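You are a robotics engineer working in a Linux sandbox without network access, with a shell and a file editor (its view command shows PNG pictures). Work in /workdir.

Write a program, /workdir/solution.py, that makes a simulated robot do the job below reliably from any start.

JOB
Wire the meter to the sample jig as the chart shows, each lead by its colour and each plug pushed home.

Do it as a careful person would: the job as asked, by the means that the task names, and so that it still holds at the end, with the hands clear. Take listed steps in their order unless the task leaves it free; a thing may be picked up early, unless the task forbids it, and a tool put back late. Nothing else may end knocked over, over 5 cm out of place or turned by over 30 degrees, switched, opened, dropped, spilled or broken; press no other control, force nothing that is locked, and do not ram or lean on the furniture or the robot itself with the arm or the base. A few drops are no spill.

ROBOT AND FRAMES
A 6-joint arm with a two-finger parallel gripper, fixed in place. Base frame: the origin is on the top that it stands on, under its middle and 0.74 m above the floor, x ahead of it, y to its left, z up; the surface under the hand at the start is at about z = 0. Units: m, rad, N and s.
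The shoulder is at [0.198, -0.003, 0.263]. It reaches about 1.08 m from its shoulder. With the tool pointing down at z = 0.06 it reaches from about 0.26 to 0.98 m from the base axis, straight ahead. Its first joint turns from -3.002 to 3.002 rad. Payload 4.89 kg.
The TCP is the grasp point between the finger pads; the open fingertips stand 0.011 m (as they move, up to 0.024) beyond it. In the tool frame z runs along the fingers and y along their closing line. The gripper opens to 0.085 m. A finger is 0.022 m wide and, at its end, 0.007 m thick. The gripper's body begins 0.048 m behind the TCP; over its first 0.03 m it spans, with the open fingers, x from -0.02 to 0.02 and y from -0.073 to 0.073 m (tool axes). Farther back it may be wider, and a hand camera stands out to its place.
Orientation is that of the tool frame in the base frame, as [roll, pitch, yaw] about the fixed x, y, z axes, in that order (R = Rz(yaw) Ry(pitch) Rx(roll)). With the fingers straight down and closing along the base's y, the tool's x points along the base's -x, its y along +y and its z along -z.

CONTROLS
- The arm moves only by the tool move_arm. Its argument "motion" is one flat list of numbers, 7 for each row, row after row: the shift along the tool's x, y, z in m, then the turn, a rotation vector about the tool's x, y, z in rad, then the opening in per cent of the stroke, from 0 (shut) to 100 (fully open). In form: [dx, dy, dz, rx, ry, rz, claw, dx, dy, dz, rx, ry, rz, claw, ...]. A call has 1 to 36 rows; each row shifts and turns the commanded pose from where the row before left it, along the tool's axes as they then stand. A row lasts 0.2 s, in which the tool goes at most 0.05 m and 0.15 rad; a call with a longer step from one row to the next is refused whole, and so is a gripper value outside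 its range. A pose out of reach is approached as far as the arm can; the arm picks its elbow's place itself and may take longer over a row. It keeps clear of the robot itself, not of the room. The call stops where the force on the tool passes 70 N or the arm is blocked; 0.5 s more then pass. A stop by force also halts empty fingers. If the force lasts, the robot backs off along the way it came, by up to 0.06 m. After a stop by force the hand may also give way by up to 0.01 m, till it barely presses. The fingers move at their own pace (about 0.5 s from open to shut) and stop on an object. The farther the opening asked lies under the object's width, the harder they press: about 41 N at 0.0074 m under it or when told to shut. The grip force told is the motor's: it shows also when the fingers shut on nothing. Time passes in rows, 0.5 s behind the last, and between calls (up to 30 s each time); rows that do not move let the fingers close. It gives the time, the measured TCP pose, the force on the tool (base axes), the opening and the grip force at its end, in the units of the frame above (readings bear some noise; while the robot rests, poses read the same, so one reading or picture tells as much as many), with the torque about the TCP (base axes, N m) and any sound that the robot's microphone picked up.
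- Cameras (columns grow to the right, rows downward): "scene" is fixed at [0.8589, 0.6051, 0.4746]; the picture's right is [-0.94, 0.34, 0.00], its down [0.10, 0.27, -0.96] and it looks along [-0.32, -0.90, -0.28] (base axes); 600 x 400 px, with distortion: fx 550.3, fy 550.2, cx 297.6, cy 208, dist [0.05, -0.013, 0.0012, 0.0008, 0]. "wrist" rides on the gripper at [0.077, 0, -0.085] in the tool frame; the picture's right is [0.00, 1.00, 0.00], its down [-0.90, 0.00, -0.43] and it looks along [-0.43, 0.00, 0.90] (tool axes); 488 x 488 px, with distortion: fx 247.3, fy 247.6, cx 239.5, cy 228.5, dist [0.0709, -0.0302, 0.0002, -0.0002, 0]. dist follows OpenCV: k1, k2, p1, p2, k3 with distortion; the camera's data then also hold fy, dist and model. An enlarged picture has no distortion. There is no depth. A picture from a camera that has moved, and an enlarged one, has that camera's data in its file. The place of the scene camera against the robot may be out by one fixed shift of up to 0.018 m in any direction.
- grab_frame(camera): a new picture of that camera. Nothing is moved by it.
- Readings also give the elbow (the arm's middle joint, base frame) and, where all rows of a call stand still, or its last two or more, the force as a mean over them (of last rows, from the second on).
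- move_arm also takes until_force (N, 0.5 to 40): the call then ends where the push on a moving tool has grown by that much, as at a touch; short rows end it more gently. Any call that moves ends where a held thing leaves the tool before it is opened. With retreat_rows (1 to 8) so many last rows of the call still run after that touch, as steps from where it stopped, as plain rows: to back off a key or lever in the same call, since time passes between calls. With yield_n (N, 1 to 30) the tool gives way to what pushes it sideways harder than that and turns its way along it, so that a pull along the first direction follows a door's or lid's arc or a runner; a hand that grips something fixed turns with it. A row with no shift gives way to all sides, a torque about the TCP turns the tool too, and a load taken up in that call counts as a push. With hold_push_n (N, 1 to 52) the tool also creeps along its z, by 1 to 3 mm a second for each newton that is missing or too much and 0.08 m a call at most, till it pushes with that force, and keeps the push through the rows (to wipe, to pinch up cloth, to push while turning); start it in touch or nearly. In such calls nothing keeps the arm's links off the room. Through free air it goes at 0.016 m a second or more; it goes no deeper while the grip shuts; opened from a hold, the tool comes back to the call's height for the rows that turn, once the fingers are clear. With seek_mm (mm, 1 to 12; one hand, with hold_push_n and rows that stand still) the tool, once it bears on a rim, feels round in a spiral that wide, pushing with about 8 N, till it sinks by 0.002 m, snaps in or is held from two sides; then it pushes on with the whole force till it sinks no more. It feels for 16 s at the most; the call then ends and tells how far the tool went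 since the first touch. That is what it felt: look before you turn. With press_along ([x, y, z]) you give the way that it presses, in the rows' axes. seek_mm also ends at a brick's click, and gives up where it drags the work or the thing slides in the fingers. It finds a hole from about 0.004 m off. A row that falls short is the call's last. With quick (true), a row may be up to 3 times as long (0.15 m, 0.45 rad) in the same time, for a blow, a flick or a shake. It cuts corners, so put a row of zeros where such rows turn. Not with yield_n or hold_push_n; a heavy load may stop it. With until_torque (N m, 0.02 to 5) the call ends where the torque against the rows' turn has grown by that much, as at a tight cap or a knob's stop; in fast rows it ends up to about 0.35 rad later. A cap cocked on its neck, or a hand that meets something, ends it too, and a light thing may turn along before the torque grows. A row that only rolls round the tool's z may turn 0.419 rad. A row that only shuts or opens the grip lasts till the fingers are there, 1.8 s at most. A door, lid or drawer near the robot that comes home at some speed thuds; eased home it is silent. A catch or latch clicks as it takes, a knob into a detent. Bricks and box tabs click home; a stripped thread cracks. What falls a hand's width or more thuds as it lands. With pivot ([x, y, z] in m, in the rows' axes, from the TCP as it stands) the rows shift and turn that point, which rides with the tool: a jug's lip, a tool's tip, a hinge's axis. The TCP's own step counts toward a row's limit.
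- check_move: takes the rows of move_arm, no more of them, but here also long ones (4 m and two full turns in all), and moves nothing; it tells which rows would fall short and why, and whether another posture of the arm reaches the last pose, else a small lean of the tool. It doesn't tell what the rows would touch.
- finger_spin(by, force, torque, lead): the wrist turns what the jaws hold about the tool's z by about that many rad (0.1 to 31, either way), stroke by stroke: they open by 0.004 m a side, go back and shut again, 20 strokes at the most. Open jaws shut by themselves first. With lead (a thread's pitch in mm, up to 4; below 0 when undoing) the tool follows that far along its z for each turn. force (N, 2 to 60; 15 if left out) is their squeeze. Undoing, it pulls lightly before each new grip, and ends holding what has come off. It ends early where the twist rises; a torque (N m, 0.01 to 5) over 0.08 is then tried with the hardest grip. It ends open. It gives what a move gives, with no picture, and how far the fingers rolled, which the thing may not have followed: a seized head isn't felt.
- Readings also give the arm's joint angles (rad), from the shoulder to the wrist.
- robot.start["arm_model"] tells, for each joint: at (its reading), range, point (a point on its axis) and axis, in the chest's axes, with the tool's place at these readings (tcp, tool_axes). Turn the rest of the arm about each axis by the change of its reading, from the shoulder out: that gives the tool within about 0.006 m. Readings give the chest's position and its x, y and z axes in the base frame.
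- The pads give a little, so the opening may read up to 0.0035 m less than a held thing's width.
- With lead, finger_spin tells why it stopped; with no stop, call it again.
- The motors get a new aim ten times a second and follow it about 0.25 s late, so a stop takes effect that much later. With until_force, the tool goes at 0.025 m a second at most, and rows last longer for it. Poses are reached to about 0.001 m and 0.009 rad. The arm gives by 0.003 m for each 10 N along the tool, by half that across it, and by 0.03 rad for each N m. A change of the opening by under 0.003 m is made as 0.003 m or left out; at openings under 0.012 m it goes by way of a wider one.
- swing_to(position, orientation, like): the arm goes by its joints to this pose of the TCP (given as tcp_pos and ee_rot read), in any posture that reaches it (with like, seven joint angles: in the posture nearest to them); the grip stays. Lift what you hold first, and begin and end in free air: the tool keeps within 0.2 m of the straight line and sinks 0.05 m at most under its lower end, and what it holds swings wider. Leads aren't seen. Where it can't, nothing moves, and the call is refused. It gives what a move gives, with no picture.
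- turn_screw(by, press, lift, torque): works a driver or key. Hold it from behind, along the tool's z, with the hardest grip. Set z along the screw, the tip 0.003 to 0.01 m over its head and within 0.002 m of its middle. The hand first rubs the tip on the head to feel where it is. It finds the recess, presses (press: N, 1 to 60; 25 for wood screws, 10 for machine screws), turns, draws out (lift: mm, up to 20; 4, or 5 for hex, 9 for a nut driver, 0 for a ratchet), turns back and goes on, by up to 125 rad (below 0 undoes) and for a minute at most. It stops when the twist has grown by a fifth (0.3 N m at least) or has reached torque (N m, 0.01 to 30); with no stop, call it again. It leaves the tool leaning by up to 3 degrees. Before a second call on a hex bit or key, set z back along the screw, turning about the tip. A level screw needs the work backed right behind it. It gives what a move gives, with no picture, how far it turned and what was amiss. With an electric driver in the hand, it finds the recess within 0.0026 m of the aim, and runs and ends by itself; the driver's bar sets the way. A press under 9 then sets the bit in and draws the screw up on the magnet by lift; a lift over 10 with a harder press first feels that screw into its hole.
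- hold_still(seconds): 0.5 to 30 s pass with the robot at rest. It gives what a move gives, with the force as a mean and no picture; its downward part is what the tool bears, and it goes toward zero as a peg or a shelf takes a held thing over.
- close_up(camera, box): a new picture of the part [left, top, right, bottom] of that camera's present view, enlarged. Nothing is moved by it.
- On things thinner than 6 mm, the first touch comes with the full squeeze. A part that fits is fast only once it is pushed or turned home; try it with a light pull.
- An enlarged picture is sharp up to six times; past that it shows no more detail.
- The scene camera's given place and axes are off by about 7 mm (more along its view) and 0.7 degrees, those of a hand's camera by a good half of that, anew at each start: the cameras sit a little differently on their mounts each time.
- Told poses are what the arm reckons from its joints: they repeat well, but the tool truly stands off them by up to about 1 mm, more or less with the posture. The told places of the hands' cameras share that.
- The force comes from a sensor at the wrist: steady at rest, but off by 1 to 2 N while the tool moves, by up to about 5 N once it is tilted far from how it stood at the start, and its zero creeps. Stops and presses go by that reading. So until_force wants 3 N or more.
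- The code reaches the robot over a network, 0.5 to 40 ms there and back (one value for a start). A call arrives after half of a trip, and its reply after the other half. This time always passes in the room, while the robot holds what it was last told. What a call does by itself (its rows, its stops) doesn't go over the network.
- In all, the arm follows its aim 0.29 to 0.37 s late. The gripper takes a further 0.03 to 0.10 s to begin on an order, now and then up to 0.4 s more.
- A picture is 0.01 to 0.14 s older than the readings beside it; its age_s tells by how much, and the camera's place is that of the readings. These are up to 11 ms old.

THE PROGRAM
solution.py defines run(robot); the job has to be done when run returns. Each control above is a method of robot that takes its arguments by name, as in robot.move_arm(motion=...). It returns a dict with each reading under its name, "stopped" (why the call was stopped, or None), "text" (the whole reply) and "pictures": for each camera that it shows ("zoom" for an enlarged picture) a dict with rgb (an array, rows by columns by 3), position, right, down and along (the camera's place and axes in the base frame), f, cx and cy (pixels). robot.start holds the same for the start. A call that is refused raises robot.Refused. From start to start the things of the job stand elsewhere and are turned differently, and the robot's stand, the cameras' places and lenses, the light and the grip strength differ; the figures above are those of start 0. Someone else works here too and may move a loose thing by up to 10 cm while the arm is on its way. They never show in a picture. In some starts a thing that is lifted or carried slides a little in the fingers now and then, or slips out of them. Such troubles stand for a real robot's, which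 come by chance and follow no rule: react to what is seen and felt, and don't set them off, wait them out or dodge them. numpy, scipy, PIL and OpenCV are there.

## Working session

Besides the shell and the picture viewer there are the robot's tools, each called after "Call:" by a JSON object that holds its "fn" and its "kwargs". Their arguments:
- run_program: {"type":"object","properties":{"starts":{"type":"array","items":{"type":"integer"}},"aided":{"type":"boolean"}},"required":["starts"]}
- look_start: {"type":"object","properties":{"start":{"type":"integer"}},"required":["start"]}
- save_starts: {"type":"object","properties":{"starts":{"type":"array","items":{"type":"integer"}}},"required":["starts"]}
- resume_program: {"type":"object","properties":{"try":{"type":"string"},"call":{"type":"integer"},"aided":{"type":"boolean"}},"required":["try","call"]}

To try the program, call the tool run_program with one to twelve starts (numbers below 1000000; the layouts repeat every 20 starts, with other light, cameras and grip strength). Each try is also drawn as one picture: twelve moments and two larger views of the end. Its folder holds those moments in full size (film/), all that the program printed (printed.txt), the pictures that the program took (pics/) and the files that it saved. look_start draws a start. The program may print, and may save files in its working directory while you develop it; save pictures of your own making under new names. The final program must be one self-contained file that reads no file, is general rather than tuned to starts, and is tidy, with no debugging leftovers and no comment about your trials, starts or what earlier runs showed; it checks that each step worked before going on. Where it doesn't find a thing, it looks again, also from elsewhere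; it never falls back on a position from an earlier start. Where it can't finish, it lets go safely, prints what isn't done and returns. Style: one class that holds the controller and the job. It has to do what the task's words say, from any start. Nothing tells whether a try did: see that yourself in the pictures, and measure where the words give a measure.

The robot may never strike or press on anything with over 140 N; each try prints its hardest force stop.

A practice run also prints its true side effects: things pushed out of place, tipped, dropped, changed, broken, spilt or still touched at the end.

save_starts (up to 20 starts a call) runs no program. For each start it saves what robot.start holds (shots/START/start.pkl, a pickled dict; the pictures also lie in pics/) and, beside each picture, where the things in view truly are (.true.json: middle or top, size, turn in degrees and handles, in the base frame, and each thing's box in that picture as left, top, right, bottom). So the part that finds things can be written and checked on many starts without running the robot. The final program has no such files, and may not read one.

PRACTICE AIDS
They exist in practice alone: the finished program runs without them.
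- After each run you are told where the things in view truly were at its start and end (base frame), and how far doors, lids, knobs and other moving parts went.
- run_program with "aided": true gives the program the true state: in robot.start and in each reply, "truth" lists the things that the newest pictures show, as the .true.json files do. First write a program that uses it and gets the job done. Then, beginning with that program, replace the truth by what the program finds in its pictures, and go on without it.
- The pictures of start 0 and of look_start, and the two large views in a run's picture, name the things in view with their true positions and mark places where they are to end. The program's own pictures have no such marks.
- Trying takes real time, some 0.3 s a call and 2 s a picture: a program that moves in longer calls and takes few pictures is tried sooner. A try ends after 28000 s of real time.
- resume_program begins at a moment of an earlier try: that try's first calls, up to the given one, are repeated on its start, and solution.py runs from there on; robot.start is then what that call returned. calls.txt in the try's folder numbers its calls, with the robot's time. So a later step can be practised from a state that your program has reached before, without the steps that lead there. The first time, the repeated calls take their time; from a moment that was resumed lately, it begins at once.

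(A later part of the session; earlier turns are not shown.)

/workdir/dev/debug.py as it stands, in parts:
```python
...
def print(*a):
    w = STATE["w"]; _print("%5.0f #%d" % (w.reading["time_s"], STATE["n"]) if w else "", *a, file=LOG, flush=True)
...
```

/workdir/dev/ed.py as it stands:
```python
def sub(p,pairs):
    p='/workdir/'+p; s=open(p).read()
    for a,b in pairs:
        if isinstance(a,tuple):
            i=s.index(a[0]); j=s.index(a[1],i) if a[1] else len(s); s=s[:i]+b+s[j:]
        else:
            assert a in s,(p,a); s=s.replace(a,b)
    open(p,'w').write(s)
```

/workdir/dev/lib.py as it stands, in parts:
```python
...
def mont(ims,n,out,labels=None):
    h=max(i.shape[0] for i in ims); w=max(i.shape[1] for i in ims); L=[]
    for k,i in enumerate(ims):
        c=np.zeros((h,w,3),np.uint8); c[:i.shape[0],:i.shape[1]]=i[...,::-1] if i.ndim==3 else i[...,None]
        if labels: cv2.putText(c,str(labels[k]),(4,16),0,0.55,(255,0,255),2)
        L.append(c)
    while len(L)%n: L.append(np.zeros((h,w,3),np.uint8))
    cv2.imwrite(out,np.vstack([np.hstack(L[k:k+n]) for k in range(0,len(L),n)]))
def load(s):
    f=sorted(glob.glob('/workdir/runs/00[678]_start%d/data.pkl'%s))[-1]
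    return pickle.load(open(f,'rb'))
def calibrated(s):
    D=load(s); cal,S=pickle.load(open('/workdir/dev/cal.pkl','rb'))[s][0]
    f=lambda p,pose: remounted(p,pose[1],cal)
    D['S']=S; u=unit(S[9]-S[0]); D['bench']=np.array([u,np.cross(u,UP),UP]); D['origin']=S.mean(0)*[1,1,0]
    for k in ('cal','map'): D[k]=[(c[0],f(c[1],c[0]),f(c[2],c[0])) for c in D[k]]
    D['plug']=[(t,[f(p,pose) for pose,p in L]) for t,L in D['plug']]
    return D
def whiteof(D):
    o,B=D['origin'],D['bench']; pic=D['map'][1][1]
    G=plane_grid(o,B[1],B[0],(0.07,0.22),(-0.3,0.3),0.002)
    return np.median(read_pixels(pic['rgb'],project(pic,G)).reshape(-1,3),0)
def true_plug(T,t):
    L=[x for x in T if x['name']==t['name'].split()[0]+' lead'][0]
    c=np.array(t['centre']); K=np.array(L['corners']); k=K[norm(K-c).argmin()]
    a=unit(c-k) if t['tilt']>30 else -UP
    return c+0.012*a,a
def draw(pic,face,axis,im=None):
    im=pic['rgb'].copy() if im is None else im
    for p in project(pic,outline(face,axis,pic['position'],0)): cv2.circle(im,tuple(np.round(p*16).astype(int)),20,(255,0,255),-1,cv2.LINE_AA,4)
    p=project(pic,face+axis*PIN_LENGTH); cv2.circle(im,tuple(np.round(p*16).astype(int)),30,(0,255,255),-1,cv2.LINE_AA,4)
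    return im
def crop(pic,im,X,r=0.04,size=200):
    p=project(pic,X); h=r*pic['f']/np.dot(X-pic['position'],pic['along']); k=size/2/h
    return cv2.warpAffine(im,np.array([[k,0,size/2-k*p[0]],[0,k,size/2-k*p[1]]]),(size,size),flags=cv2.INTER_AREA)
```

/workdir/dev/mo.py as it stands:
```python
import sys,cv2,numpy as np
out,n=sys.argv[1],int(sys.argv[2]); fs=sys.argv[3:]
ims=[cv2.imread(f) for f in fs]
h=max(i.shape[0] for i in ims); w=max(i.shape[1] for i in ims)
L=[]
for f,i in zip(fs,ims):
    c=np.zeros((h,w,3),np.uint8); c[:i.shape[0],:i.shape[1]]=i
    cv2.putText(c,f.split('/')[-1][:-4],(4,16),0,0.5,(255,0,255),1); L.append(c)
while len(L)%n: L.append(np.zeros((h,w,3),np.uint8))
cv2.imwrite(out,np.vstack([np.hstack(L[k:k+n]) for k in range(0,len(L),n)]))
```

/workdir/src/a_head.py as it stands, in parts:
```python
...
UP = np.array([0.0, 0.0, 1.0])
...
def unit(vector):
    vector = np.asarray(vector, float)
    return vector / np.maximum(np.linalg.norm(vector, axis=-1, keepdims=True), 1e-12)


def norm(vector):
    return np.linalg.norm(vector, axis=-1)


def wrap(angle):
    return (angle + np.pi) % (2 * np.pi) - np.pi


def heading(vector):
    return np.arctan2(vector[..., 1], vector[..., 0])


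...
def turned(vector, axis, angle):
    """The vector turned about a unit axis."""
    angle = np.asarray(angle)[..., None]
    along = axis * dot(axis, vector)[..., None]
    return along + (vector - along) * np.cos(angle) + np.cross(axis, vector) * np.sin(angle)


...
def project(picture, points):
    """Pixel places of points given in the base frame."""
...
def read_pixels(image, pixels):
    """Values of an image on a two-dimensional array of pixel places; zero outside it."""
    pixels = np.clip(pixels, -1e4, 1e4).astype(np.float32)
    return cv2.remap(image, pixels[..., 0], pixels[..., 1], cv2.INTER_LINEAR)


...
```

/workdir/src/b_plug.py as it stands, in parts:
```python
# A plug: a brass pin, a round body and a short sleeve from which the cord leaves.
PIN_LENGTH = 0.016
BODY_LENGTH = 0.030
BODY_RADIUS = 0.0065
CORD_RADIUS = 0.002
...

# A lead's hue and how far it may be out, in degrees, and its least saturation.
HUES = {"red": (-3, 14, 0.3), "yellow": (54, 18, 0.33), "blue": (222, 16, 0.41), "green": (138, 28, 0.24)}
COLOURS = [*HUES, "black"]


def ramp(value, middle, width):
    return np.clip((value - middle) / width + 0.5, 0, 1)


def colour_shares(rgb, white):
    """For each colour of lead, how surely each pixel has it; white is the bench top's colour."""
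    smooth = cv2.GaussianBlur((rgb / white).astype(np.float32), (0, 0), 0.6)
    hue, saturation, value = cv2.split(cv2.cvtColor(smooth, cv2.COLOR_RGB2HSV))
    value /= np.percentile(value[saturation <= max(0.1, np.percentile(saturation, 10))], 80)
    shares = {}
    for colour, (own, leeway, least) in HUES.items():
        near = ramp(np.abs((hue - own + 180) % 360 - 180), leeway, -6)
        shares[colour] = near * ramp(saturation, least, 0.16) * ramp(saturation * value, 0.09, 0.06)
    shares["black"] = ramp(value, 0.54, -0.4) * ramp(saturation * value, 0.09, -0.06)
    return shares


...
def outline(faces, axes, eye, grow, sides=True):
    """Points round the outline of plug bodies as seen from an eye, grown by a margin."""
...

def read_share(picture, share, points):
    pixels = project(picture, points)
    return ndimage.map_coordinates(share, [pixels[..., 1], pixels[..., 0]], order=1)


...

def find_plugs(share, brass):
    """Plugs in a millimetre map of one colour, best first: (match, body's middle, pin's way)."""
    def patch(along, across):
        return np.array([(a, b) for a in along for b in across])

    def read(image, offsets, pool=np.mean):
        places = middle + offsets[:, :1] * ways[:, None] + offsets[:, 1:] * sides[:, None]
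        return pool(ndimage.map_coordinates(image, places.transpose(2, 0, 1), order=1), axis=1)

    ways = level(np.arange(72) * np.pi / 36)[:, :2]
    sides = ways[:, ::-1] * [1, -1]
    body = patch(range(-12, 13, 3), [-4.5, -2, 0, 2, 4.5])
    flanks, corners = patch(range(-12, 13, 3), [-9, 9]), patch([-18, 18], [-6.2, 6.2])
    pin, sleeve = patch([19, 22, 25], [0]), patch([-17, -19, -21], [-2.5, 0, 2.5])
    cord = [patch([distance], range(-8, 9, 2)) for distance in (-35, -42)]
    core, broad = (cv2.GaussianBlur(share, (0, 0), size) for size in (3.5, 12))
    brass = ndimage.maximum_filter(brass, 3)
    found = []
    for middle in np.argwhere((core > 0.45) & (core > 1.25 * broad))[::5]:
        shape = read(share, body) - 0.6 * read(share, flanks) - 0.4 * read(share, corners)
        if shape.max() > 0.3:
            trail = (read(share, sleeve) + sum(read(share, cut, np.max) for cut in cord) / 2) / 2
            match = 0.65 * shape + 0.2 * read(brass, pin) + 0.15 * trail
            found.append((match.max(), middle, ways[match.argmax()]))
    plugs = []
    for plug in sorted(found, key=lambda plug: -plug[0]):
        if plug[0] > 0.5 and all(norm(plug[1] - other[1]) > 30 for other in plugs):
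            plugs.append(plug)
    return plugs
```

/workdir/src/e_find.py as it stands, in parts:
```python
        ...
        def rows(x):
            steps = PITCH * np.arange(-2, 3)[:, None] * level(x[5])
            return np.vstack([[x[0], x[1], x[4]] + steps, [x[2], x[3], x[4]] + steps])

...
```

View /workdir/runs/012_start17/film.png

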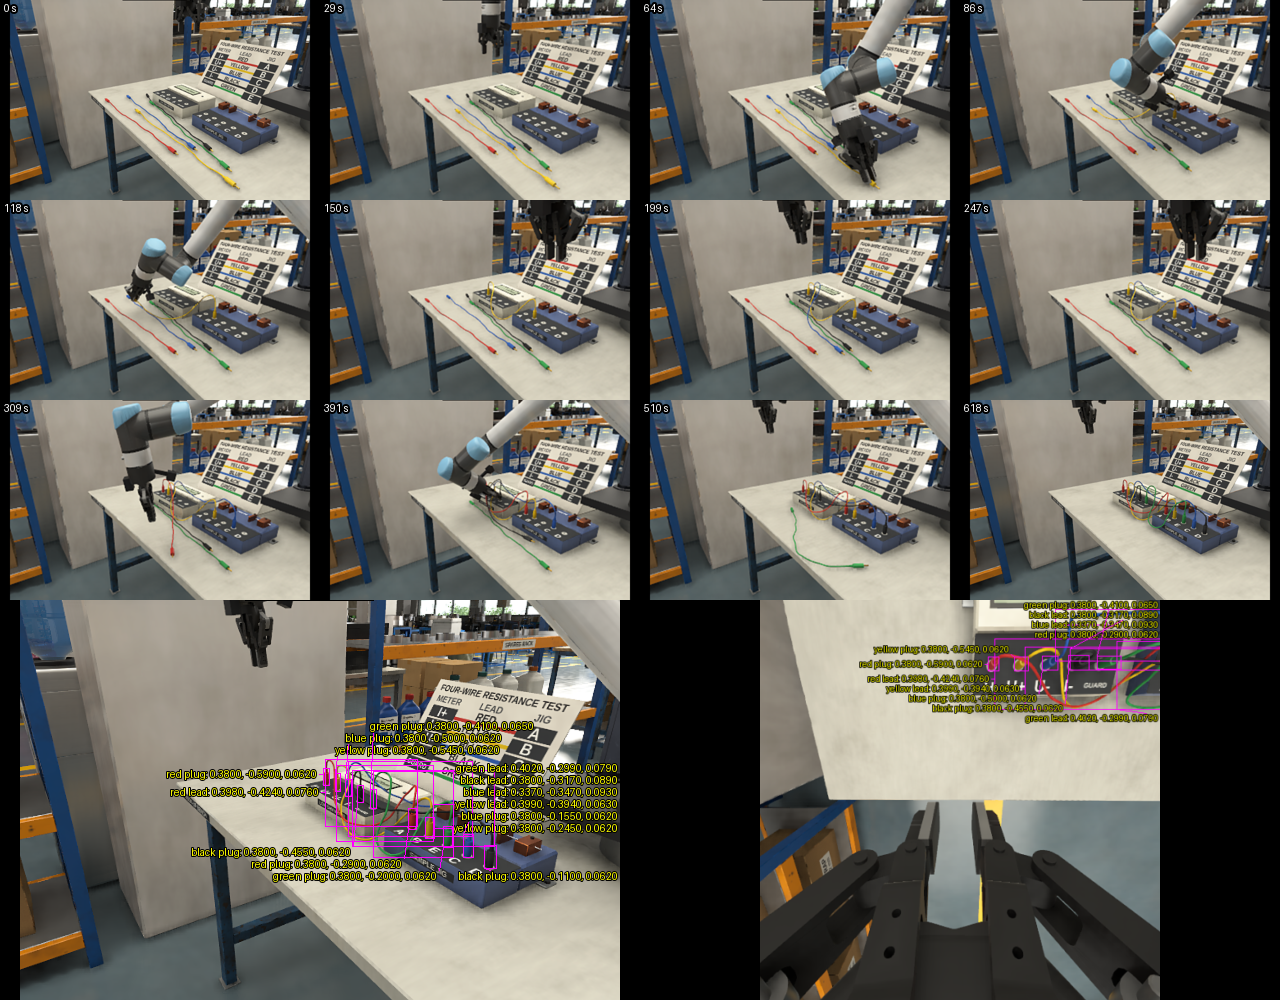

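```bash
cd /workdir && ls runs/012_start17/pics | tail -30 | tr '\n' ' '; python dev/mo.py o.png 3 runs/012_start17/fit_393.jpg runs/012_start4/fit_462.jpg runs/012_start2/fit_483.jpg runs/012_start5/fit_129.jpg runs/012_start3/fit_449.jpg runs/012_start15/fit_*[0-9].jpg 2>&1 | tail -1; ls runs/012_start{17,4,2,3}/fit*.pkl | tr '\n' ' ' | sed 's/runs\/012_//g'
```

```text
421_zoom.json 421_zoom.png 424_zoom.json 424_zoom.png 431_zoom.json 431_zoom.png 437_zoom.json 437_zoom.png 449_zoom.json 449_zoom.png 452_zoom.json 452_zoom.png 455_zoom.json 455_zoom.png 459_zoom.json 459_zoom.png 462_zoom.json 462_zoom.png 465_zoom.json 465_zoom.png 472_zoom.json 472_zoom.png 477_zoom.json 477_zoom.png 489_zoom.json 489_zoom.png 492_zoom.json 492_zoom.png 495_zoom.json 495_zoom.png start17/fit_050.pkl start17/fit_055.pkl start17/fit_088.pkl start17/fit_093.pkl start17/fit_126.pkl start17/fit_131.pkl start17/fit_164.pkl start17/fit_169.pkl start17/fit_199.pkl start17/fit_204.pkl start17/fit_237.pkl start17/fit_242.pkl start17/fit_275.pkl start17/fit_280.pkl start17/fit_313.pkl start17/fit_318.pkl start17/fit_324.pkl start17/fit_329.pkl start17/fit_388.pkl start17/fit_393.pkl start17/fit_427.pkl start17/fit_432.pkl start2/fit_050.pkl start2/fit_055.pkl start2/fit_114.pkl start2/fit_119.pkl start2/fit_152.pkl start2/fit_157.pkl start2/fit_190.pkl start2/fit_195.pkl start2/fit_228.pkl start2/fit_233.pkl start2/fit_266.pkl start2/fit_271.pkl start2/fit_338.pkl start2/fit_343.pkl start2/fit_402.pkl start2/fit_407.pkl start2/fit_440.pkl start2/fit_445.pkl start2/fit_478.pkl start2/fit_483.pkl start3/fit_050.pkl start3/fit_055.pkl start3/fit_114.pkl start3/fit_119.pkl start3/fit_152.pkl start3/fit_157.pkl start3/fit_190.pkl start3/fit_195.pkl start3/fit_228.pkl start3/fit_233.pkl start3/fit_266.pkl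 start3/fit_271.pkl start3/fit_304.pkl start3/fit_309.pkl start3/fit_342.pkl start3/fit_347.pkl start3/fit_406.pkl start3/fit_411.pkl start3/fit_444.pkl start3/fit_449.pkl start4/fit_050.pkl start4/fit_055.pkl start4/fit_088.pkl start4/fit_093.pkl start4/fit_126.pkl start4/fit_131.pkl start4/fit_190.pkl start4/fit_195.pkl start4/fit_228.pkl start4/fit_233.pkl start4/fit_292.pkl start4/fit_297.pkl start4/fit_357.pkl start4/fit_362.pkl start4/fit_396.pkl start4/fit_401.pkl start4/fit_457.pkl start4/fit_462.pkl start4/fit_496.pkl start4/fit_501.pkl 
```

```bash
cd /workdir && python dev/mo.py o.png 3 runs/012_start17/fit_393.jpg runs/012_start4/fit_462.jpg runs/012_start2/fit_483.jpg runs/012_start5/fit_129.jpg runs/012_start3/fit_449.jpg runs/012_start17/fit_432.jpg; ls runs/012_start5/fit* | head -12
```

```text
runs/012_start5/fit_040.jpg
runs/012_start5/fit_050.jpg
runs/012_start5/fit_050.pkl
runs/012_start5/fit_055.jpg
runs/012_start5/fit_055.pkl
runs/012_start5/fit_079.jpg
runs/012_start5/fit_089.jpg
runs/012_start5/fit_089.pkl
runs/012_start5/fit_094.jpg
runs/012_start5/fit_094.pkl
runs/012_start5/fit_114.jpg
runs/012_start5/fit_124.jpg
```

View /workdir/o.png

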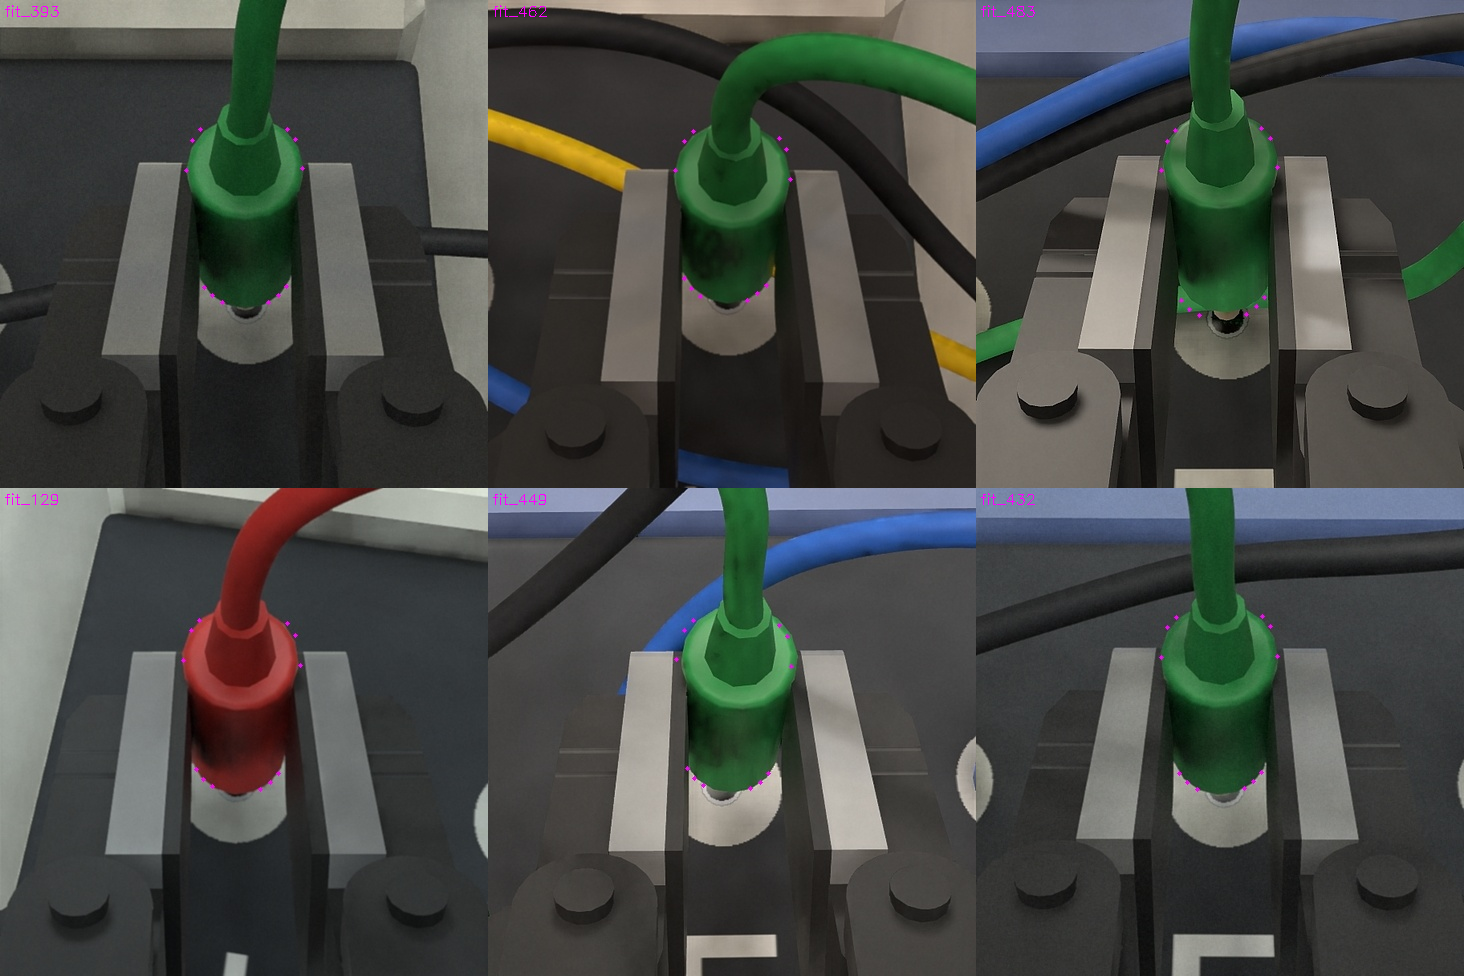

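```bash
cd /workdir && ls runs/012_start0/map* runs/012_start1/map* runs/012_start2/map* | tr '\n' ' ' | sed 's/runs\/012_//g'; grep -A3 -B3 "wasn't seen" runs/012_start2/log.txt | cut -c1-150; python - <<'E'
import cv2,numpy as np,glob
f=[sorted(glob.glob('runs/012_start0/map*'))[-1],sorted(glob.glob('runs/012_start1/map*'))[-1],'runs/012_start2/map_288.png']
cv2.imwrite('o.png',np.vstack([cv2.imread(x)[60:,80:1080] for x in f]))
E
```

```text
start0/map_034.png start0/map_073.png start0/map_111.png start0/map_149.png start0/map_198.png start0/map_234.png start0/map_272.png start0/map_310.png start0/map_348.png start0/map_365.png start0/map_382.png start0/map_399.png start1/map_034.png start1/map_072.png start1/map_110.png start1/map_148.png start1/map_186.png start1/map_224.png start1/map_262.png start1/map_300.png start1/map_338.png start1/map_355.png start1/map_372.png start1/map_389.png start2/map_034.png start2/map_072.png start2/map_098.png start2/map_136.png start2/map_174.png start2/map_212.png start2/map_250.png start2/map_288.png start2/map_305.png start2/map_322.png start2/map_360.png start2/map_386.png start2/map_424.png start2/map_462.png start2/map_501.png   411 #288 survey {'bla': (2, 1), 'gre': (2, 1)}
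  411 #288 next_plug (black([-376   55    6] h-175 p0), 3) 
  418 #294 measure None m0.25
  418 #294 the black plug wasn't seen from near
  430 #305 survey {'bla': (2, 1), 'gre': (2, 1)}
  430 #305 next_plug (black([-379   55    6] h-175 p0), 3) 
  440 #311 measure None m0.25
  440 #311 the black plug wasn't seen from near
  453 #322 survey {'bla': (2, 1), 'gre': (2, 1)}
  453 #322 next_plug (black([-375   55    6] h-175 p0), 3) 
  464 #328 measure black([-377   53    6] h-173 p0) m0.46
```

View /workdir/o.png

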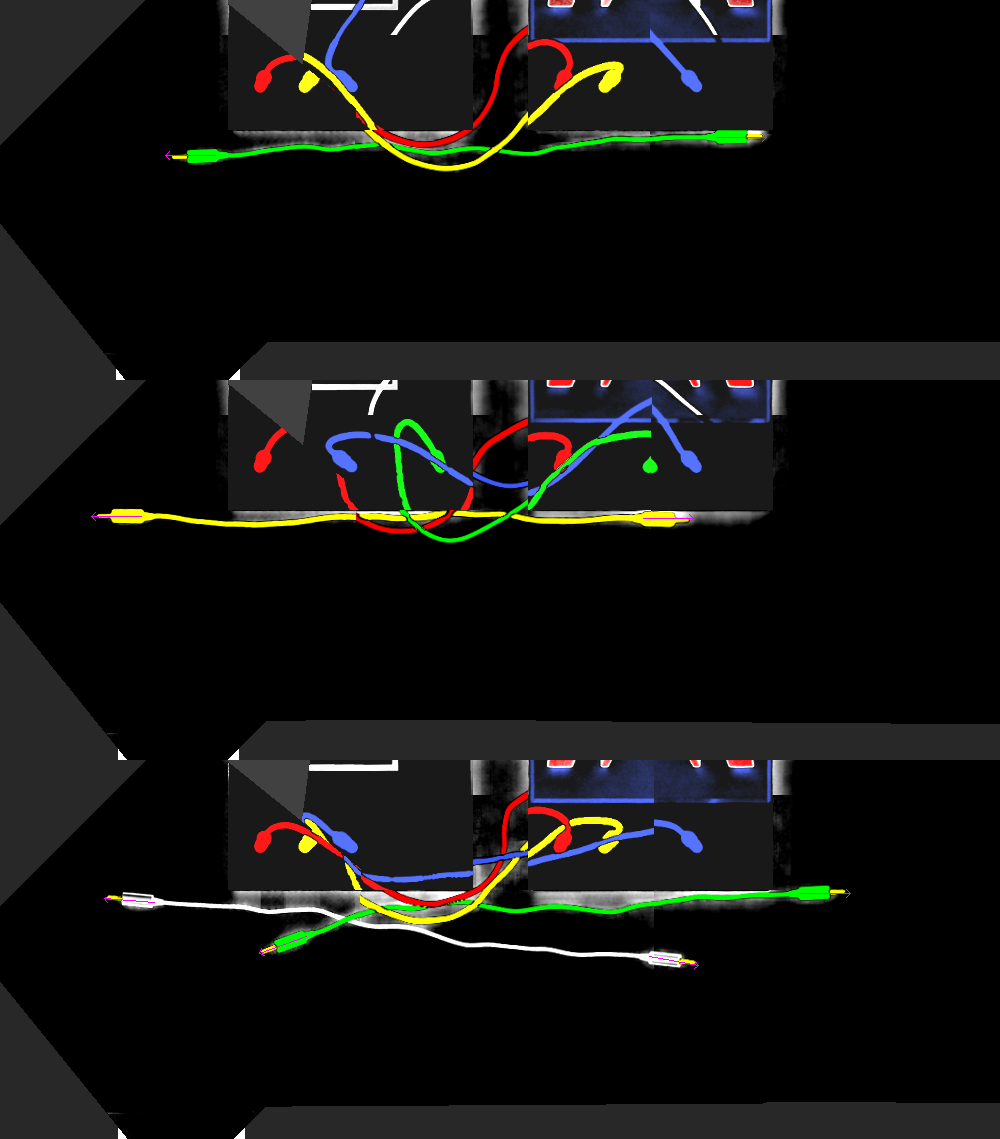

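```bash
cd /workdir && python dev/mo.py o.png 1 runs/012_start2/fit_294.jpg runs/012_start0/fit_354.jpg; grep -h "measure black" runs/012_start*/log.txt | awk '{printf "%s ", $NF}'; echo; grep -h "sight_held" runs/012_start*/log.txt | grep -E "black|None" | awk '{printf "%s%s ", $(NF-1),$NF}' | sed 's/tilt=//g'; echo;  grep -h "sight_held" runs/012_start*/log.txt | grep -v -E "black|None" | sed 's/.*tilt=//; s/).*//' | sort -n | awk '{a[NR]=$1} END{print a[1],a[5],a[int(NR/10)],a[int(NR/2)],a[int(NR*0.9)],a[NR-5],a[NR]}'
```

```text
m0.55 m0.54 m0.51 m0.49 m0.52 m0.47 m0.54 m0.43 m0.48 m0.46 m0.54 m0.60 m0.56 m0.47 m0.45 m0.57 m0.29 m0.46 m0.38 m0.46 m0.56 m0.57 m0.58 m0.64 m0.52 m0.54 m0.50 m0.57 m0.55 
55.8)m0.55 56.7)m0.42 55.5)m0.59 55.4)m0.42 60.6)m0.56 60.6)m0.47 60.3)m0.59 60.1)m0.46 60.3)m0.64 60.3)m0.43 56.0)m0.59 55.8)m0.43 56.4)m0.42 55.6)m0.41 54.1)m0.54 Nonem0.27 55.7)m0.55 55.8)m0.31 54.8)m0.64 54.8)m0.42 55.8)m0.65 55.8)m0.35 55.8)m0.65 54.9)m0.40 56.0)m0.59 55.4)m0.38 59.2)m0.57 Nonem0.27 59.8)m0.77 60.3)m0.39 55.0)m0.56 54.9)m0.35 55.0)m0.56 54.7)m0.36 55.1)m0.64 55.5)m0.45 54.4)m0.67 54.4)m0.37 57.1)m0.56 57.0)m0.42 54.8)m0.61 55.5)m0.42 55.8)m0.52 55.9)m0.41 56.2)m0.60 56.2)m0.43 55.6)m0.52 Nonem0.28 56.5)m0.62 56.5)m0.41 
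54.2 54.5 54.7 55.4 56.4 60.1 61.0
```

View /workdir/o.png

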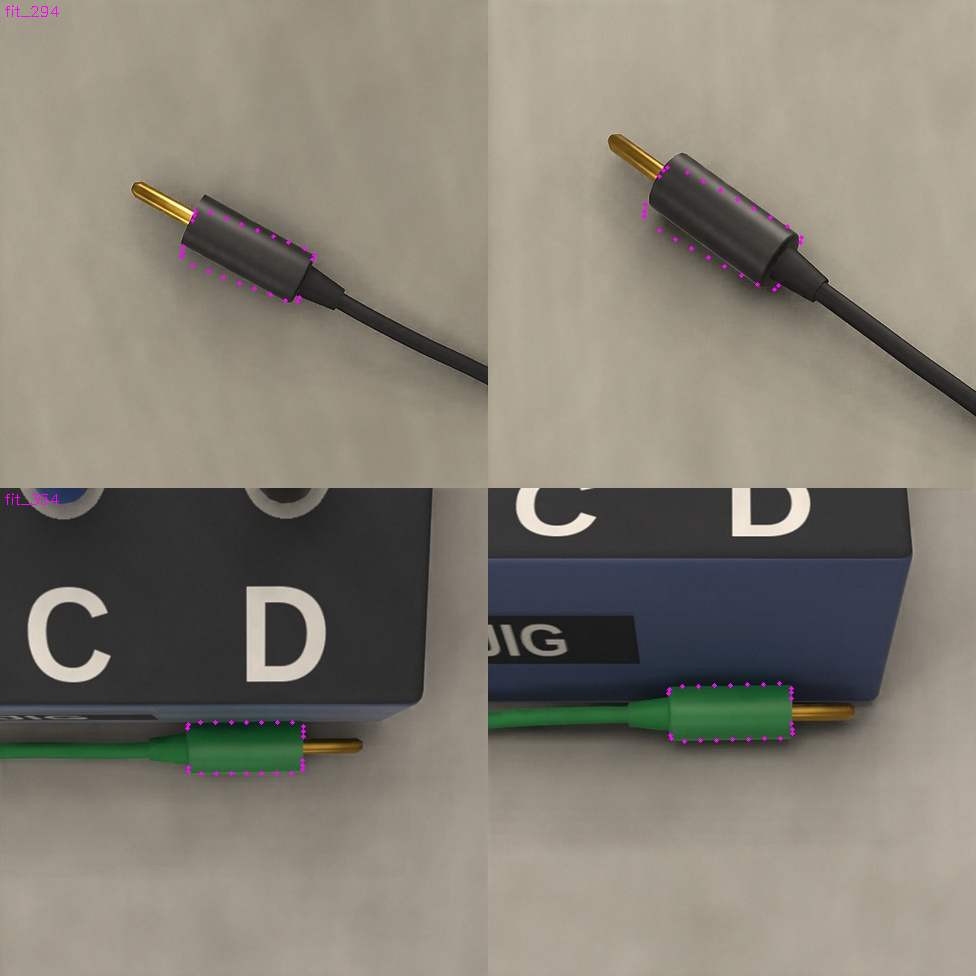

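```bash
cd /workdir && cat > dev/slide.py <<'E'
import re,glob,sys,numpy as np
for f in sorted(glob.glob('runs/%s_start*/log.txt'%sys.argv[1])):
    prior=None; nxt=None
    for l in open(f):
        m=re.search(r'held\((\w+) f=\[(.*?)\] tilt=(.*?)\)',l)
        if m and ('in_hand' in l or 'sight_held' in l):
            v=np.array([float(x) for x in m[2].split()]+[float(m[3])])
            if 'in_hand' not in l and (np.linalg.norm((v-prior)[:3])>1.8 or abs(v[3]-prior[3])>2.5): print(f[5:-8],l.split()[1],m[1],prior,v,l.split()[-1])
            prior=v
        m=re.search(r'(next_plug \(|measure )(\w+)\(\[(.*?)\] h(-?\d+)',l)
        if m:
            v=np.array([float(x) for x in m[3].split()])
            if m[1][0]=='n': nxt=v
            elif np.linalg.norm(v-nxt)>5: print(f[5:-8],l.split()[1],'moved',m[2],nxt,v)
E
python dev/slide.py 012; cat dev/t5.py; cat runs/012_start5/printed.txt | head; cat runs/012_start5/calls.txt | sed -n 128,138p
```

```text
012_start10 #114 black [-12.   -0.   32.2  54.9] [-11.6   0.7  34.   56. ] m0.59
012_start10 #342 red [-11.4  -0.   32.8  55.4] [-10.3   0.6  34.2  55.5] m0.77
012_start15 #279 blue [-10.2   0.   33.2  55.1] [-9.5 -0.5 34.8 55.3] m0.75
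012_start17 #50 yellow [-11.5   0.   33.3  54.9] [-10.6   0.7  34.7  55.4] m0.80
012_start17 #126 blue [-11.1  -0.   33.1  54.6] [-11.7   0.6  34.8  54.6] m0.75
012_start17 #237 red [-12.    0.   33.5  55.3] [-11.2   0.9  34.9  55.6] m0.81
012_start5 #89 black [-11.4  -0.   32.8  55. ] [-10.3   0.   34.5  56.2] m0.60
012_start5 #291 green [-11.3   0.   32.5  54.8] [-10.6  -0.2  34.3  55.5] m0.82
012_start9 #164 blue [-11.8   0.   33.3  55.1] [-11.    0.8  35.2  54.5] m0.77
012_start9 #418 green [-10.6  -0.   33.5  55.8] [-9.9  0.8 35.8 56.1] m0.60
exec(open('/workdir/dev/lib.py').read())
R=[];ims=[];lab=[]; t0=time.time()
for s in range(20):
    D=calibrated(s); W=whiteof(D)
    for t,L in D['plug']:
        if not L: continue
        c=t['name'].split()[0]; f,a=true_plug(D['truth'],t)
        for p in L: p['shares']=colour_shares(p['rgb'],W)
        rng=np.random.default_rng(1)
        f0=f+rng.normal(size=3)*0.002*[1,1,0]; a0=turned(a,UP,0.1)
        F,A,m=fit_plug(L,c,f0,a0,np.diag([0.005,0.005,0.0001,0.001,0.001,0.2]))
        e=F-f; R.append((s,COLOURS.index(c),m,e@a*1000,e@np.cross(UP,a)*1000,e[0]*1000,e[1]*1000,np.degrees(wrap(heading(A)-heading(a)))))
        sh=L[0]['shares'][c]
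        ims.append(np.vstack([crop(L[0],draw(L[0],F,A),F-0.012*A),crop(L[0],np.dstack([(sh*255).astype('uint8')]*3),F-0.012*A)])); lab.append('%d %.2f'%(s,m))
R=np.array(R); print(time.time()-t0)
for k,c in enumerate(COLOURS):
    r=R[R[:,1]==k]; print(c,'match',np.percentile(r[:,2],[0,10,50]),'mean',r[:,3:].mean(0),'sd',r[:,3:].std(0))
o=np.argsort(R[:,2])[:18]
mont([ims[i] for i in o],9,'view/a.png',[lab[i] for i in o])
seated 10 real 1300 {'red': 0, 'yellow': 0, 'blue': 0, 'green': 0, 'black': 0}
128 189.1 s move_arm
129 189.1 s close_up
130 190.0 s move_arm
131 193.1 s move_arm
132 194.2 s move_arm
133 195.7 s move_arm
134 196.7 s move_arm
135 199.5 s move_arm
136 202.5 s move_arm
137 203.6 s move_arm
138 205.1 s move_arm
```

```bash
cd /workdir && cp -r src src_012 && python - <<'E'
exec(open('dev/ed.py').read())
sub('src/b_plug.py',[
('''HUES = {"red": (-3, 14, 0.3), "yellow": (54, 18, 0.33), "blue": (222, 16, 0.41), "green": (138, 28, 0.24)}
COLOURS = [*HUES, "black"]
''','''HUES = {"red": (-3, 14, 0.3), "yellow": (54, 18, 0.33), "blue": (222, 16, 0.41), "green": (138, 28, 0.24),
        "brass": (42, 20, 0.33)}
COLOURS = ["red", "yellow", "blue", "green", "black"]
'''),
('''ramp(saturation * value, 0.09, -0.06)
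    return shares''','''ramp(saturation * value, 0.09, -0.06)
    shares["darkness"] = -2 * np.log(value + 0.05)
    return shares'''),
(('def read_share','def find_plugs'),'''def pin_outline(face, axis, eye, grow):
    """Points along both sides of a plug's pin as seen from an eye, grown by a margin."""
    side = unit(np.cross(axis, face - eye)) * (PIN_RADIUS + grow)
    spine = face + np.linspace(0.25, 0.8, 4)[:, None] * PIN_LENGTH * axis
    return np.vstack([spine - side, spine + side])


def read_share(picture, share, points):
    pixels = project(picture, points)
    return ndimage.map_coordinates(share, [pixels[..., 1], pixels[..., 0]], order=1, mode="nearest")


def fit_plug(pictures, colour, face, axis, spread, held=False):
    """Fits a plug's outline to pictures; gives its face's middle, its pin's way and the match.

    spread holds how far the first guess may be out: three shifts and three turns, as rows.
    Of a plug that is held, the pin and the sides are hidden.
    """
    def posed(change):
        motion = change @ spread
        new_axis = Rotation.from_rotvec(motion[3:]).apply(axis)
        return face + motion[:3] + (new_axis - axis) * BODY_LENGTH / 2, new_axis

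    def contrasts(change, blur):
        pose, steps = posed(change), []
        for picture, (body, pin) in zip(pictures, images[blur]):
            eye = picture["position"]
            steps.append(read_share(picture, body, np.array([
                outline(*pose, eye, grow, not held) for grow in (-blur, blur)])))
            if not held:
                steps.append(read_share(picture, pin, np.array([
                    pin_outline(*pose, eye, grow) for grow in (-min(blur, PIN_RADIUS), blur)])))
        steps = np.subtract(*np.hstack(steps))
        return steps / np.hypot(steps, 0.6)

    def refine(change, blurs):
        for blur in blurs:
            fit = least_squares(lambda x: np.r_[0.05 * x, 1 - contrasts(x, blur)], change,
                                max_nfev=15, xtol=1e-3, ftol=1e-3)
            change = fit.x
        return fit

    layers = ("darkness" if colour == "black" else colour, "brass")
    images = {blur: [[cv2.GaussianBlur(picture["shares"][layer], (0, 0),
                                       0.7 * blur * picture["f"] / norm(face - picture["position"]))
                      for layer in layers] for picture in pictures] for blur in BLURS}
    rough = refine(np.zeros(len(spread)), BLURS[:1]).x
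    starts = [rough, 0 * rough] + [rough + way * step for step in np.eye(len(spread))[:2] for way in (-0.4, 0.4)]
    best = min((refine(start, BLURS[1:]) for start in starts), key=lambda fit: fit.cost).x
    return *posed(best), contrasts(best, BLURS[-1]).mean()


'''),
('PIN_LENGTH = 0.016\n','PIN_LENGTH = 0.016\nPIN_RADIUS = 0.002\n'),
('\n# A lead\'s hue','BLURS = (0.003, 0.0012, 0.0005)  # the scales at which an outline is fitted\n\n# A lead\'s hue')])
E
cat > dev/t5.py <<'E'
exec(open('/workdir/dev/lib.py').read())
R=[];ims=[];lab=[]; t0=time.time()
for s in range(int(sys.argv[1]),20,int(sys.argv[2])):
    D=calibrated(s); W=whiteof(D)
    for t,L in D['plug']:
        if not L: continue
        c=t['name'].split()[0]; f,a=true_plug(D['truth'],t)
        if c!='black' and s%3: continue
        for p in L: p['shares']=colour_shares(p['rgb'],W)
        rng=np.random.default_rng(s)
        f0=f+rng.normal(size=3)*0.002*[1,1,0]; a0=turned(a,UP,0.1)
        F,A,m=fit_plug(L,c,f0,a0,np.diag([0.006,0.006,0.004,0.12,0.12,0.25]))
        e=F-f; R.append((s,COLOURS.index(c),m,e@a*1000,e@np.cross(UP,a)*1000,e[2]*1000,np.degrees(A[2]-a[2]),np.degrees(wrap(heading(A)-heading(a)))))
        ims.append(np.vstack([crop(p,draw(p,F,A),F-0.012*A) for p in L])); lab.append('%d %.2f'%(s,m))
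R=np.array(R); print(time.time()-t0,len(R))
for k,c in enumerate(COLOURS):
    r=R[R[:,1]==k]; print(c,len(r),'match',np.percentile(r[:,2],[0,10,50]).round(2),'mean',r[:,3:].mean(0).round(1),'sd',r[:,3:].std(0).round(1))
o=np.argsort(R[:,2])[:14]
mont([ims[i] for i in o],7,'o.png',[lab[i] for i in o])
E
python dev/t5.py 0 1
```

```text
35.23770046234131 95
red 14 match [0.74 0.77 0.8 ] mean [ 0.4 -0.3  0.1 -0.  -0.1] sd [0.8 0.9 0.3 0.4 0.6]
yellow 14 match [0.55 0.73 0.79] mean [0.1 0.1 0.3 0.2 0.5] sd [1.  1.  0.6 0.8 0.6]
blue 14 match [0.13 0.73 0.79] mean [ 0.  -0.1 -0.3  0.   0.8] sd [1.  0.9 0.3 0.3 3. ]
green 14 match [0.73 0.76 0.8 ] mean [ 0.3  0.2 -0.1  0.   0.6] sd [0.9 0.8 0.4 0.4 0.8]
black 39 match [0.29 0.62 0.81] mean [-0.  -0.2 -0.1  0.   0.5] sd [1.5 0.8 0.3 0.4 2.7]
```

View /workdir/o.png

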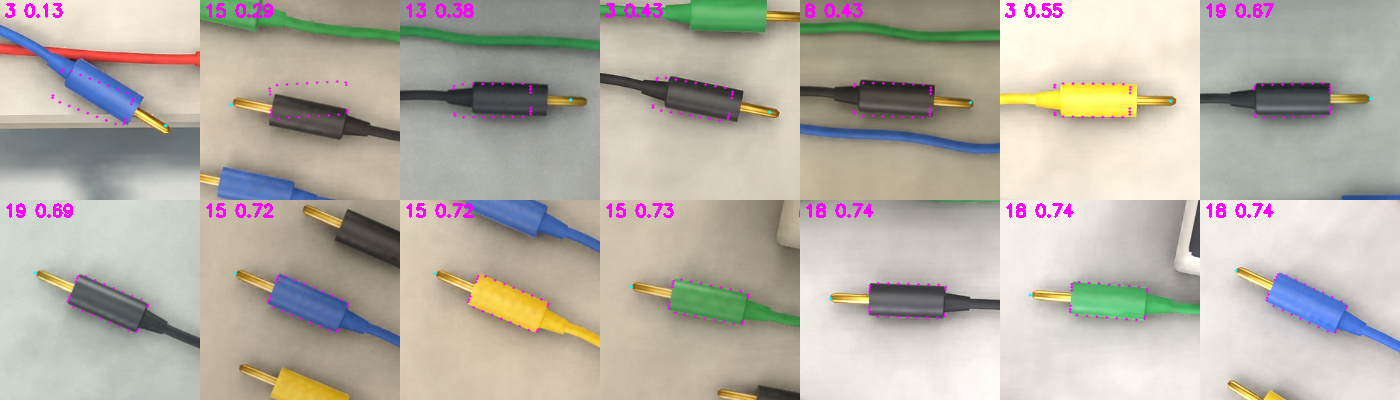

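```bash
cd /workdir && python - <<'E'
exec(open('dev/ed.py').read())
sub('src/b_plug.py',[
(('def pin_outline','def read_share'),'''def pin_outline(faces, axes, eye, grow):
    """Points along both sides of plugs' pins as seen from an eye, grown by a margin."""
    faces, axes = faces[..., None, :], axes[..., None, :]
    side = unit(np.cross(axes, faces - eye)) * (PIN_RADIUS + grow)
    spine = faces + np.linspace(0.25, 0.8, 4)[:, None] * PIN_LENGTH * axes
    return np.concatenate([spine - side, spine + side], axis=-2)


'''),
(('    def posed(change):','def find_plugs'),'''    def posed(changes):
        motions = changes @ spread
        axes = Rotation.from_rotvec(motions[:, 3:]).apply(axis)
        return face + motions[:, :3] + (axes - axis) * BODY_LENGTH / 2, axes

    def match(changes, blur):
        poses, steps = posed(changes), []
        for picture in pictures:
            eye = picture["position"]
            parts = {"darkness" if colour == "black" else colour: [
                outline(*poses, eye, grow, not held) for grow in (-blur, blur)]}
            if not held:
                parts["brass"] = [pin_outline(*poses, eye, grow) for grow in (-blur, blur)]
            for layer, (inside, outside) in parts.items():
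                share = cv2.GaussianBlur(picture["shares"][layer], (0, 0),
                                         0.7 * blur * picture["f"] / norm(face - eye))
                steps.append(read_share(picture, share, inside) - read_share(picture, share, outside))
        steps = np.hstack(steps)
        return np.mean(steps / np.hypot(steps, 0.6), axis=1)

    random = np.random.default_rng(0)
    changes = 0.6 * random.normal(size=(2000, len(spread)))
    for blur in np.geomspace(0.002, 0.0005, 12):
        best = changes[np.argsort(0.01 * norm(changes) ** 2 - match(changes, blur))[:40]]
        steps = random.multivariate_normal(np.zeros(len(spread)), 0.5 * np.cov(best.T), (10, len(best)))
        changes = np.vstack([best, *(best + steps)])
    change = best[:10].mean(axis=0, keepdims=True)
    return *(part[0] for part in posed(change)), match(change, blur)[0]


'''),
('BLURS = (0.003, 0.0012, 0.0005)  # the scales at which an outline is fitted\n\n',''),
(('    pixels = project(picture, points)\n    return ndimage.map','def fit_plug'),'''    return read_pixels(share, project(picture, np.array(points, ndmin=3)))


''')])
E
sed -i 's/if c!=.black. and s%3: continue/if c!="black" and s%3: continue/' dev/t5.py; python dev/t5.py 0 1; sed -n 1,12p src/b_plug.py
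```

```text
8.178751230239868 95
red 14 match [0.73 0.77 0.8 ] mean [ 0.4 -0.3  0.   0.4 -0.3] sd [0.8 0.8 0.5 1.5 0.5]
yellow 14 match [0.73 0.75 0.8 ] mean [ 0.2  0.   1.2 -0.1  0.4] sd [1.  1.  0.7 1.9 0.7]
blue 14 match [0.7  0.74 0.8 ] mean [ 0.2  0.1 -1.2  0.1 -0.1] sd [0.9 0.8 0.6 1.  1. ]
green 14 match [0.73 0.75 0.8 ] mean [ 0.3  0.2 -0.1  0.3  0.5] sd [0.9 0.8 0.4 1.1 0.7]
black 39 match [0.65 0.74 0.81] mean [ 0.3 -0.1 -0.7 -0.  -0.1] sd [0.9 0.9 0.8 1.  1.1]


# A plug: a brass pin, a round body and a short sleeve from which the cord leaves.
PIN_LENGTH = 0.016
PIN_RADIUS = 0.002
BODY_LENGTH = 0.030
BODY_RADIUS = 0.0065
CORD_RADIUS = 0.002
GRIP_DEPTH = 0.0235  # how far behind the body's face the fingers' lower corners take it
LEAD_SPAN = 0.43  # a loose plug farther than this from the other's socket gets drawn along
# A lead's hue and how far it may be out, in degrees, and its least saturation.
HUES = {"red": (-3, 14, 0.3), "yellow": (54, 18, 0.33), "blue": (222, 16, 0.41), "green": (138, 28, 0.24),
```

View /workdir/o.png

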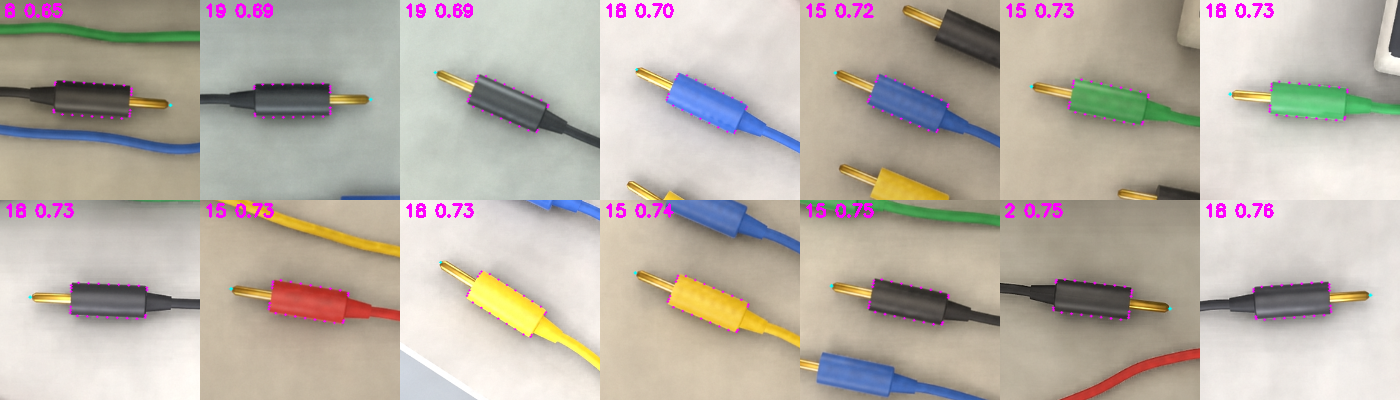

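```bash
cd /workdir && cat > dev/t11.py <<'E'
exec(open('/workdir/dev/lib.py').read())
R=[];ims=[];lab=[]; rng=np.random.default_rng(0)
for n,f in enumerate(sorted(glob.glob('runs/012_start*/fit_*.pkl'))):
    P,c,face,axis,_,W,(place,axes),_t=pickle.load(open(f,'rb'))
    if c!='black' and n%5: continue
    P[0]['shares']=colour_shares(P[0]['rgb'],W)
    hover=(-axes[2,2])<0.8
    normal=np.cross(axis,axes[:,1]); spread=np.zeros((5,6))
    spread[:3,:3]=0.001*axes[:,1],0.004*axis,0.004*normal; spread[3:,3:]=0.15*axes[:,1],0.01*normal
    a0=turned(axis,axes[:,1],rng.normal()*0.08); f0=face+(a0-axis)*0.02+0.002*rng.normal()*axis+0.002*rng.normal()*normal
    F,A,m=fit_plug(P,c,f0,a0,spread,True)
    e=F+0.016*A-face-0.016*axis
    R.append((c=='black',hover,m,e@axis*1000,e@normal*1000,e@axes[:,1]*1000,np.degrees(A@normal)))
    im=P[0]['rgb'].copy()
    for q in project(P[0],outline(F,A,P[0]['position'],0,False)): cv2.circle(im,tuple(np.round(q).astype(int).tolist()),3,(255,0,255),-1)
    ims.append(im[60:380,130:360]); lab.append('%.2f %.1f %.1f %.0f'%(m,R[-1][3],R[-1][4],R[-1][6]))
R=np.array(R)
for b in (0,1):
  for h in (0,1):
    r=R[(R[:,0]==b)&(R[:,1]==h)]; print(b,h,len(r),'match',np.percentile(r[:,2],[0,10,50]).round(2),'mean',r[:,3:].mean(0).round(1),'sd',r[:,3:].std(0).round(1))
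o=np.argsort(-np.abs(R[:,4]))[:12]
mont([ims[i] for i in o],6,'o.png',[lab[i] for i in o])
E
python dev/t11.py
```

```text
0 0 20 match [0.76 0.79 0.81] mean [-0.  -1.8  0.2 -1.8] sd [1.7 0.6 0.5 0.9]
0 1 18 match [0.53 0.75 0.82] mean [-0.4 -0.3  0.  -1.3] sd [1.5 0.7 0.2 2. ]
1 0 25 match [0.61 0.64 0.72] mean [ 0.4 -4.1  0.2 -3.5] sd [3.2 3.6 0.4 6.2]
1 1 25 match [0.71 0.8  0.84] mean [ -0.4  -3.7   0.  -11.5] sd [1.9 1.1 0.3 2.8]
```

View /workdir/o.png

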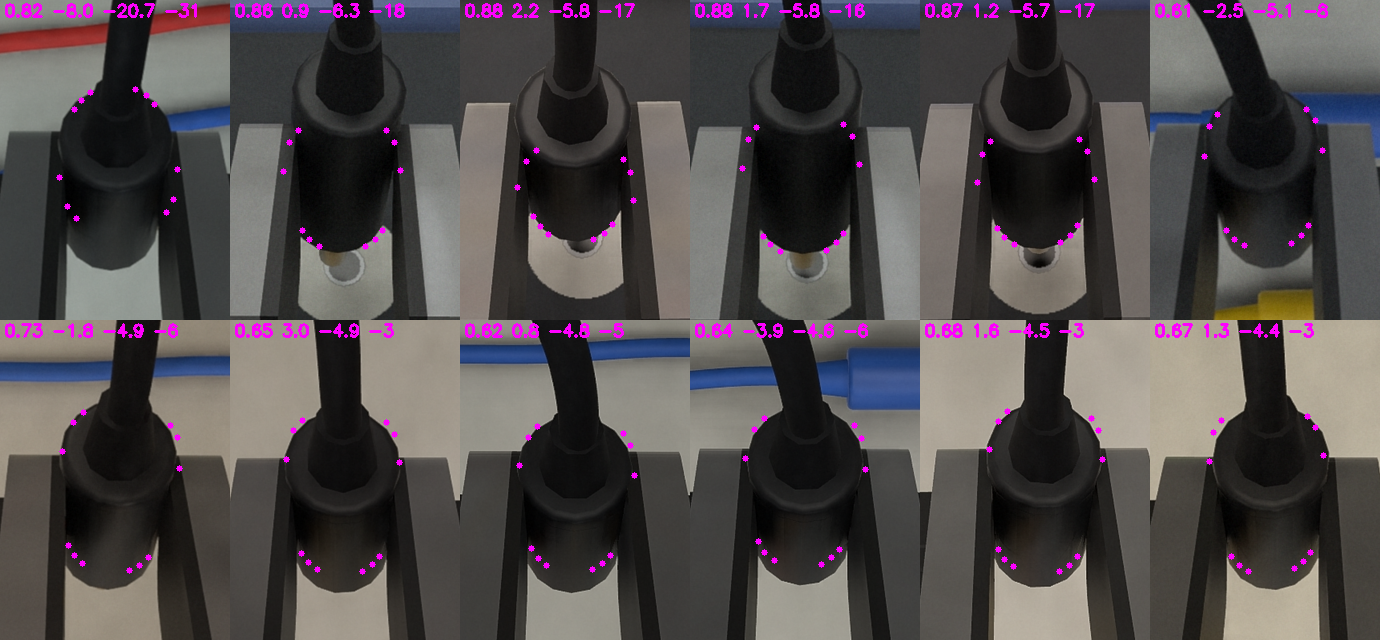

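```bash
cd /workdir && python - <<'E'
exec(open('dev/ed.py').read())
sub('src/b_plug.py',[('shares["darkness"] = -2 * np.log(value + 0.05)','shares["darkness"] = -3 * np.log(value + 0.6)'),
('np.hypot(steps, 0.6)','np.hypot(steps, 0.8)')])
E
python dev/t5.py 0 1; sed -i 's/o=np.argsort(-np.abs(R\[:,4\]))\[:12\]/o=np.argsort(-np.abs(R[:,4])*(1-R[:,1]*R[:,0]))[:36:3]/' dev/t11.py; python dev/t11.py
```

```text
7.242722988128662 95
red 14 match [0.65 0.68 0.71] mean [ 0.4 -0.3  0.   0.5 -0.3] sd [0.8 0.8 0.5 1.6 0.6]
yellow 14 match [0.65 0.67 0.71] mean [ 0.2  0.   1.3 -0.4  0.5] sd [1.  1.  0.7 2.1 0.7]
blue 14 match [0.62 0.65 0.7 ] mean [ 0.2  0.1 -1.4  0.  -0.1] sd [0.9 0.8 0.7 1.3 1. ]
green 14 match [0.64 0.66 0.71] mean [ 0.3  0.2 -0.1  0.4  0.5] sd [0.9 0.8 0.5 1.1 0.7]
black 39 match [0.53 0.58 0.66] mean [ 0.2 -0.1 -0.9 -0.1 -0.1] sd [0.9 0.9 0.8 1.1 1.1]
0 0 20 match [0.67 0.7  0.72] mean [-0.1 -1.8  0.2 -1.8] sd [1.7 0.6 0.5 0.9]
0 1 18 match [0.5  0.66 0.73] mean [-0.4 -0.3  0.  -1.2] sd [1.3 0.6 0.2 1.5]
1 0 25 match [0.51 0.63 0.72] mean [ 2.6 -2.   0.3  0.7] sd [2.5 0.5 0.4 2. ]
1 1 25 match [0.59 0.63 0.7 ] mean [ -1.3  -3.1   0.  -10.6] sd [2.3 1.9 0.3 5.4]
```

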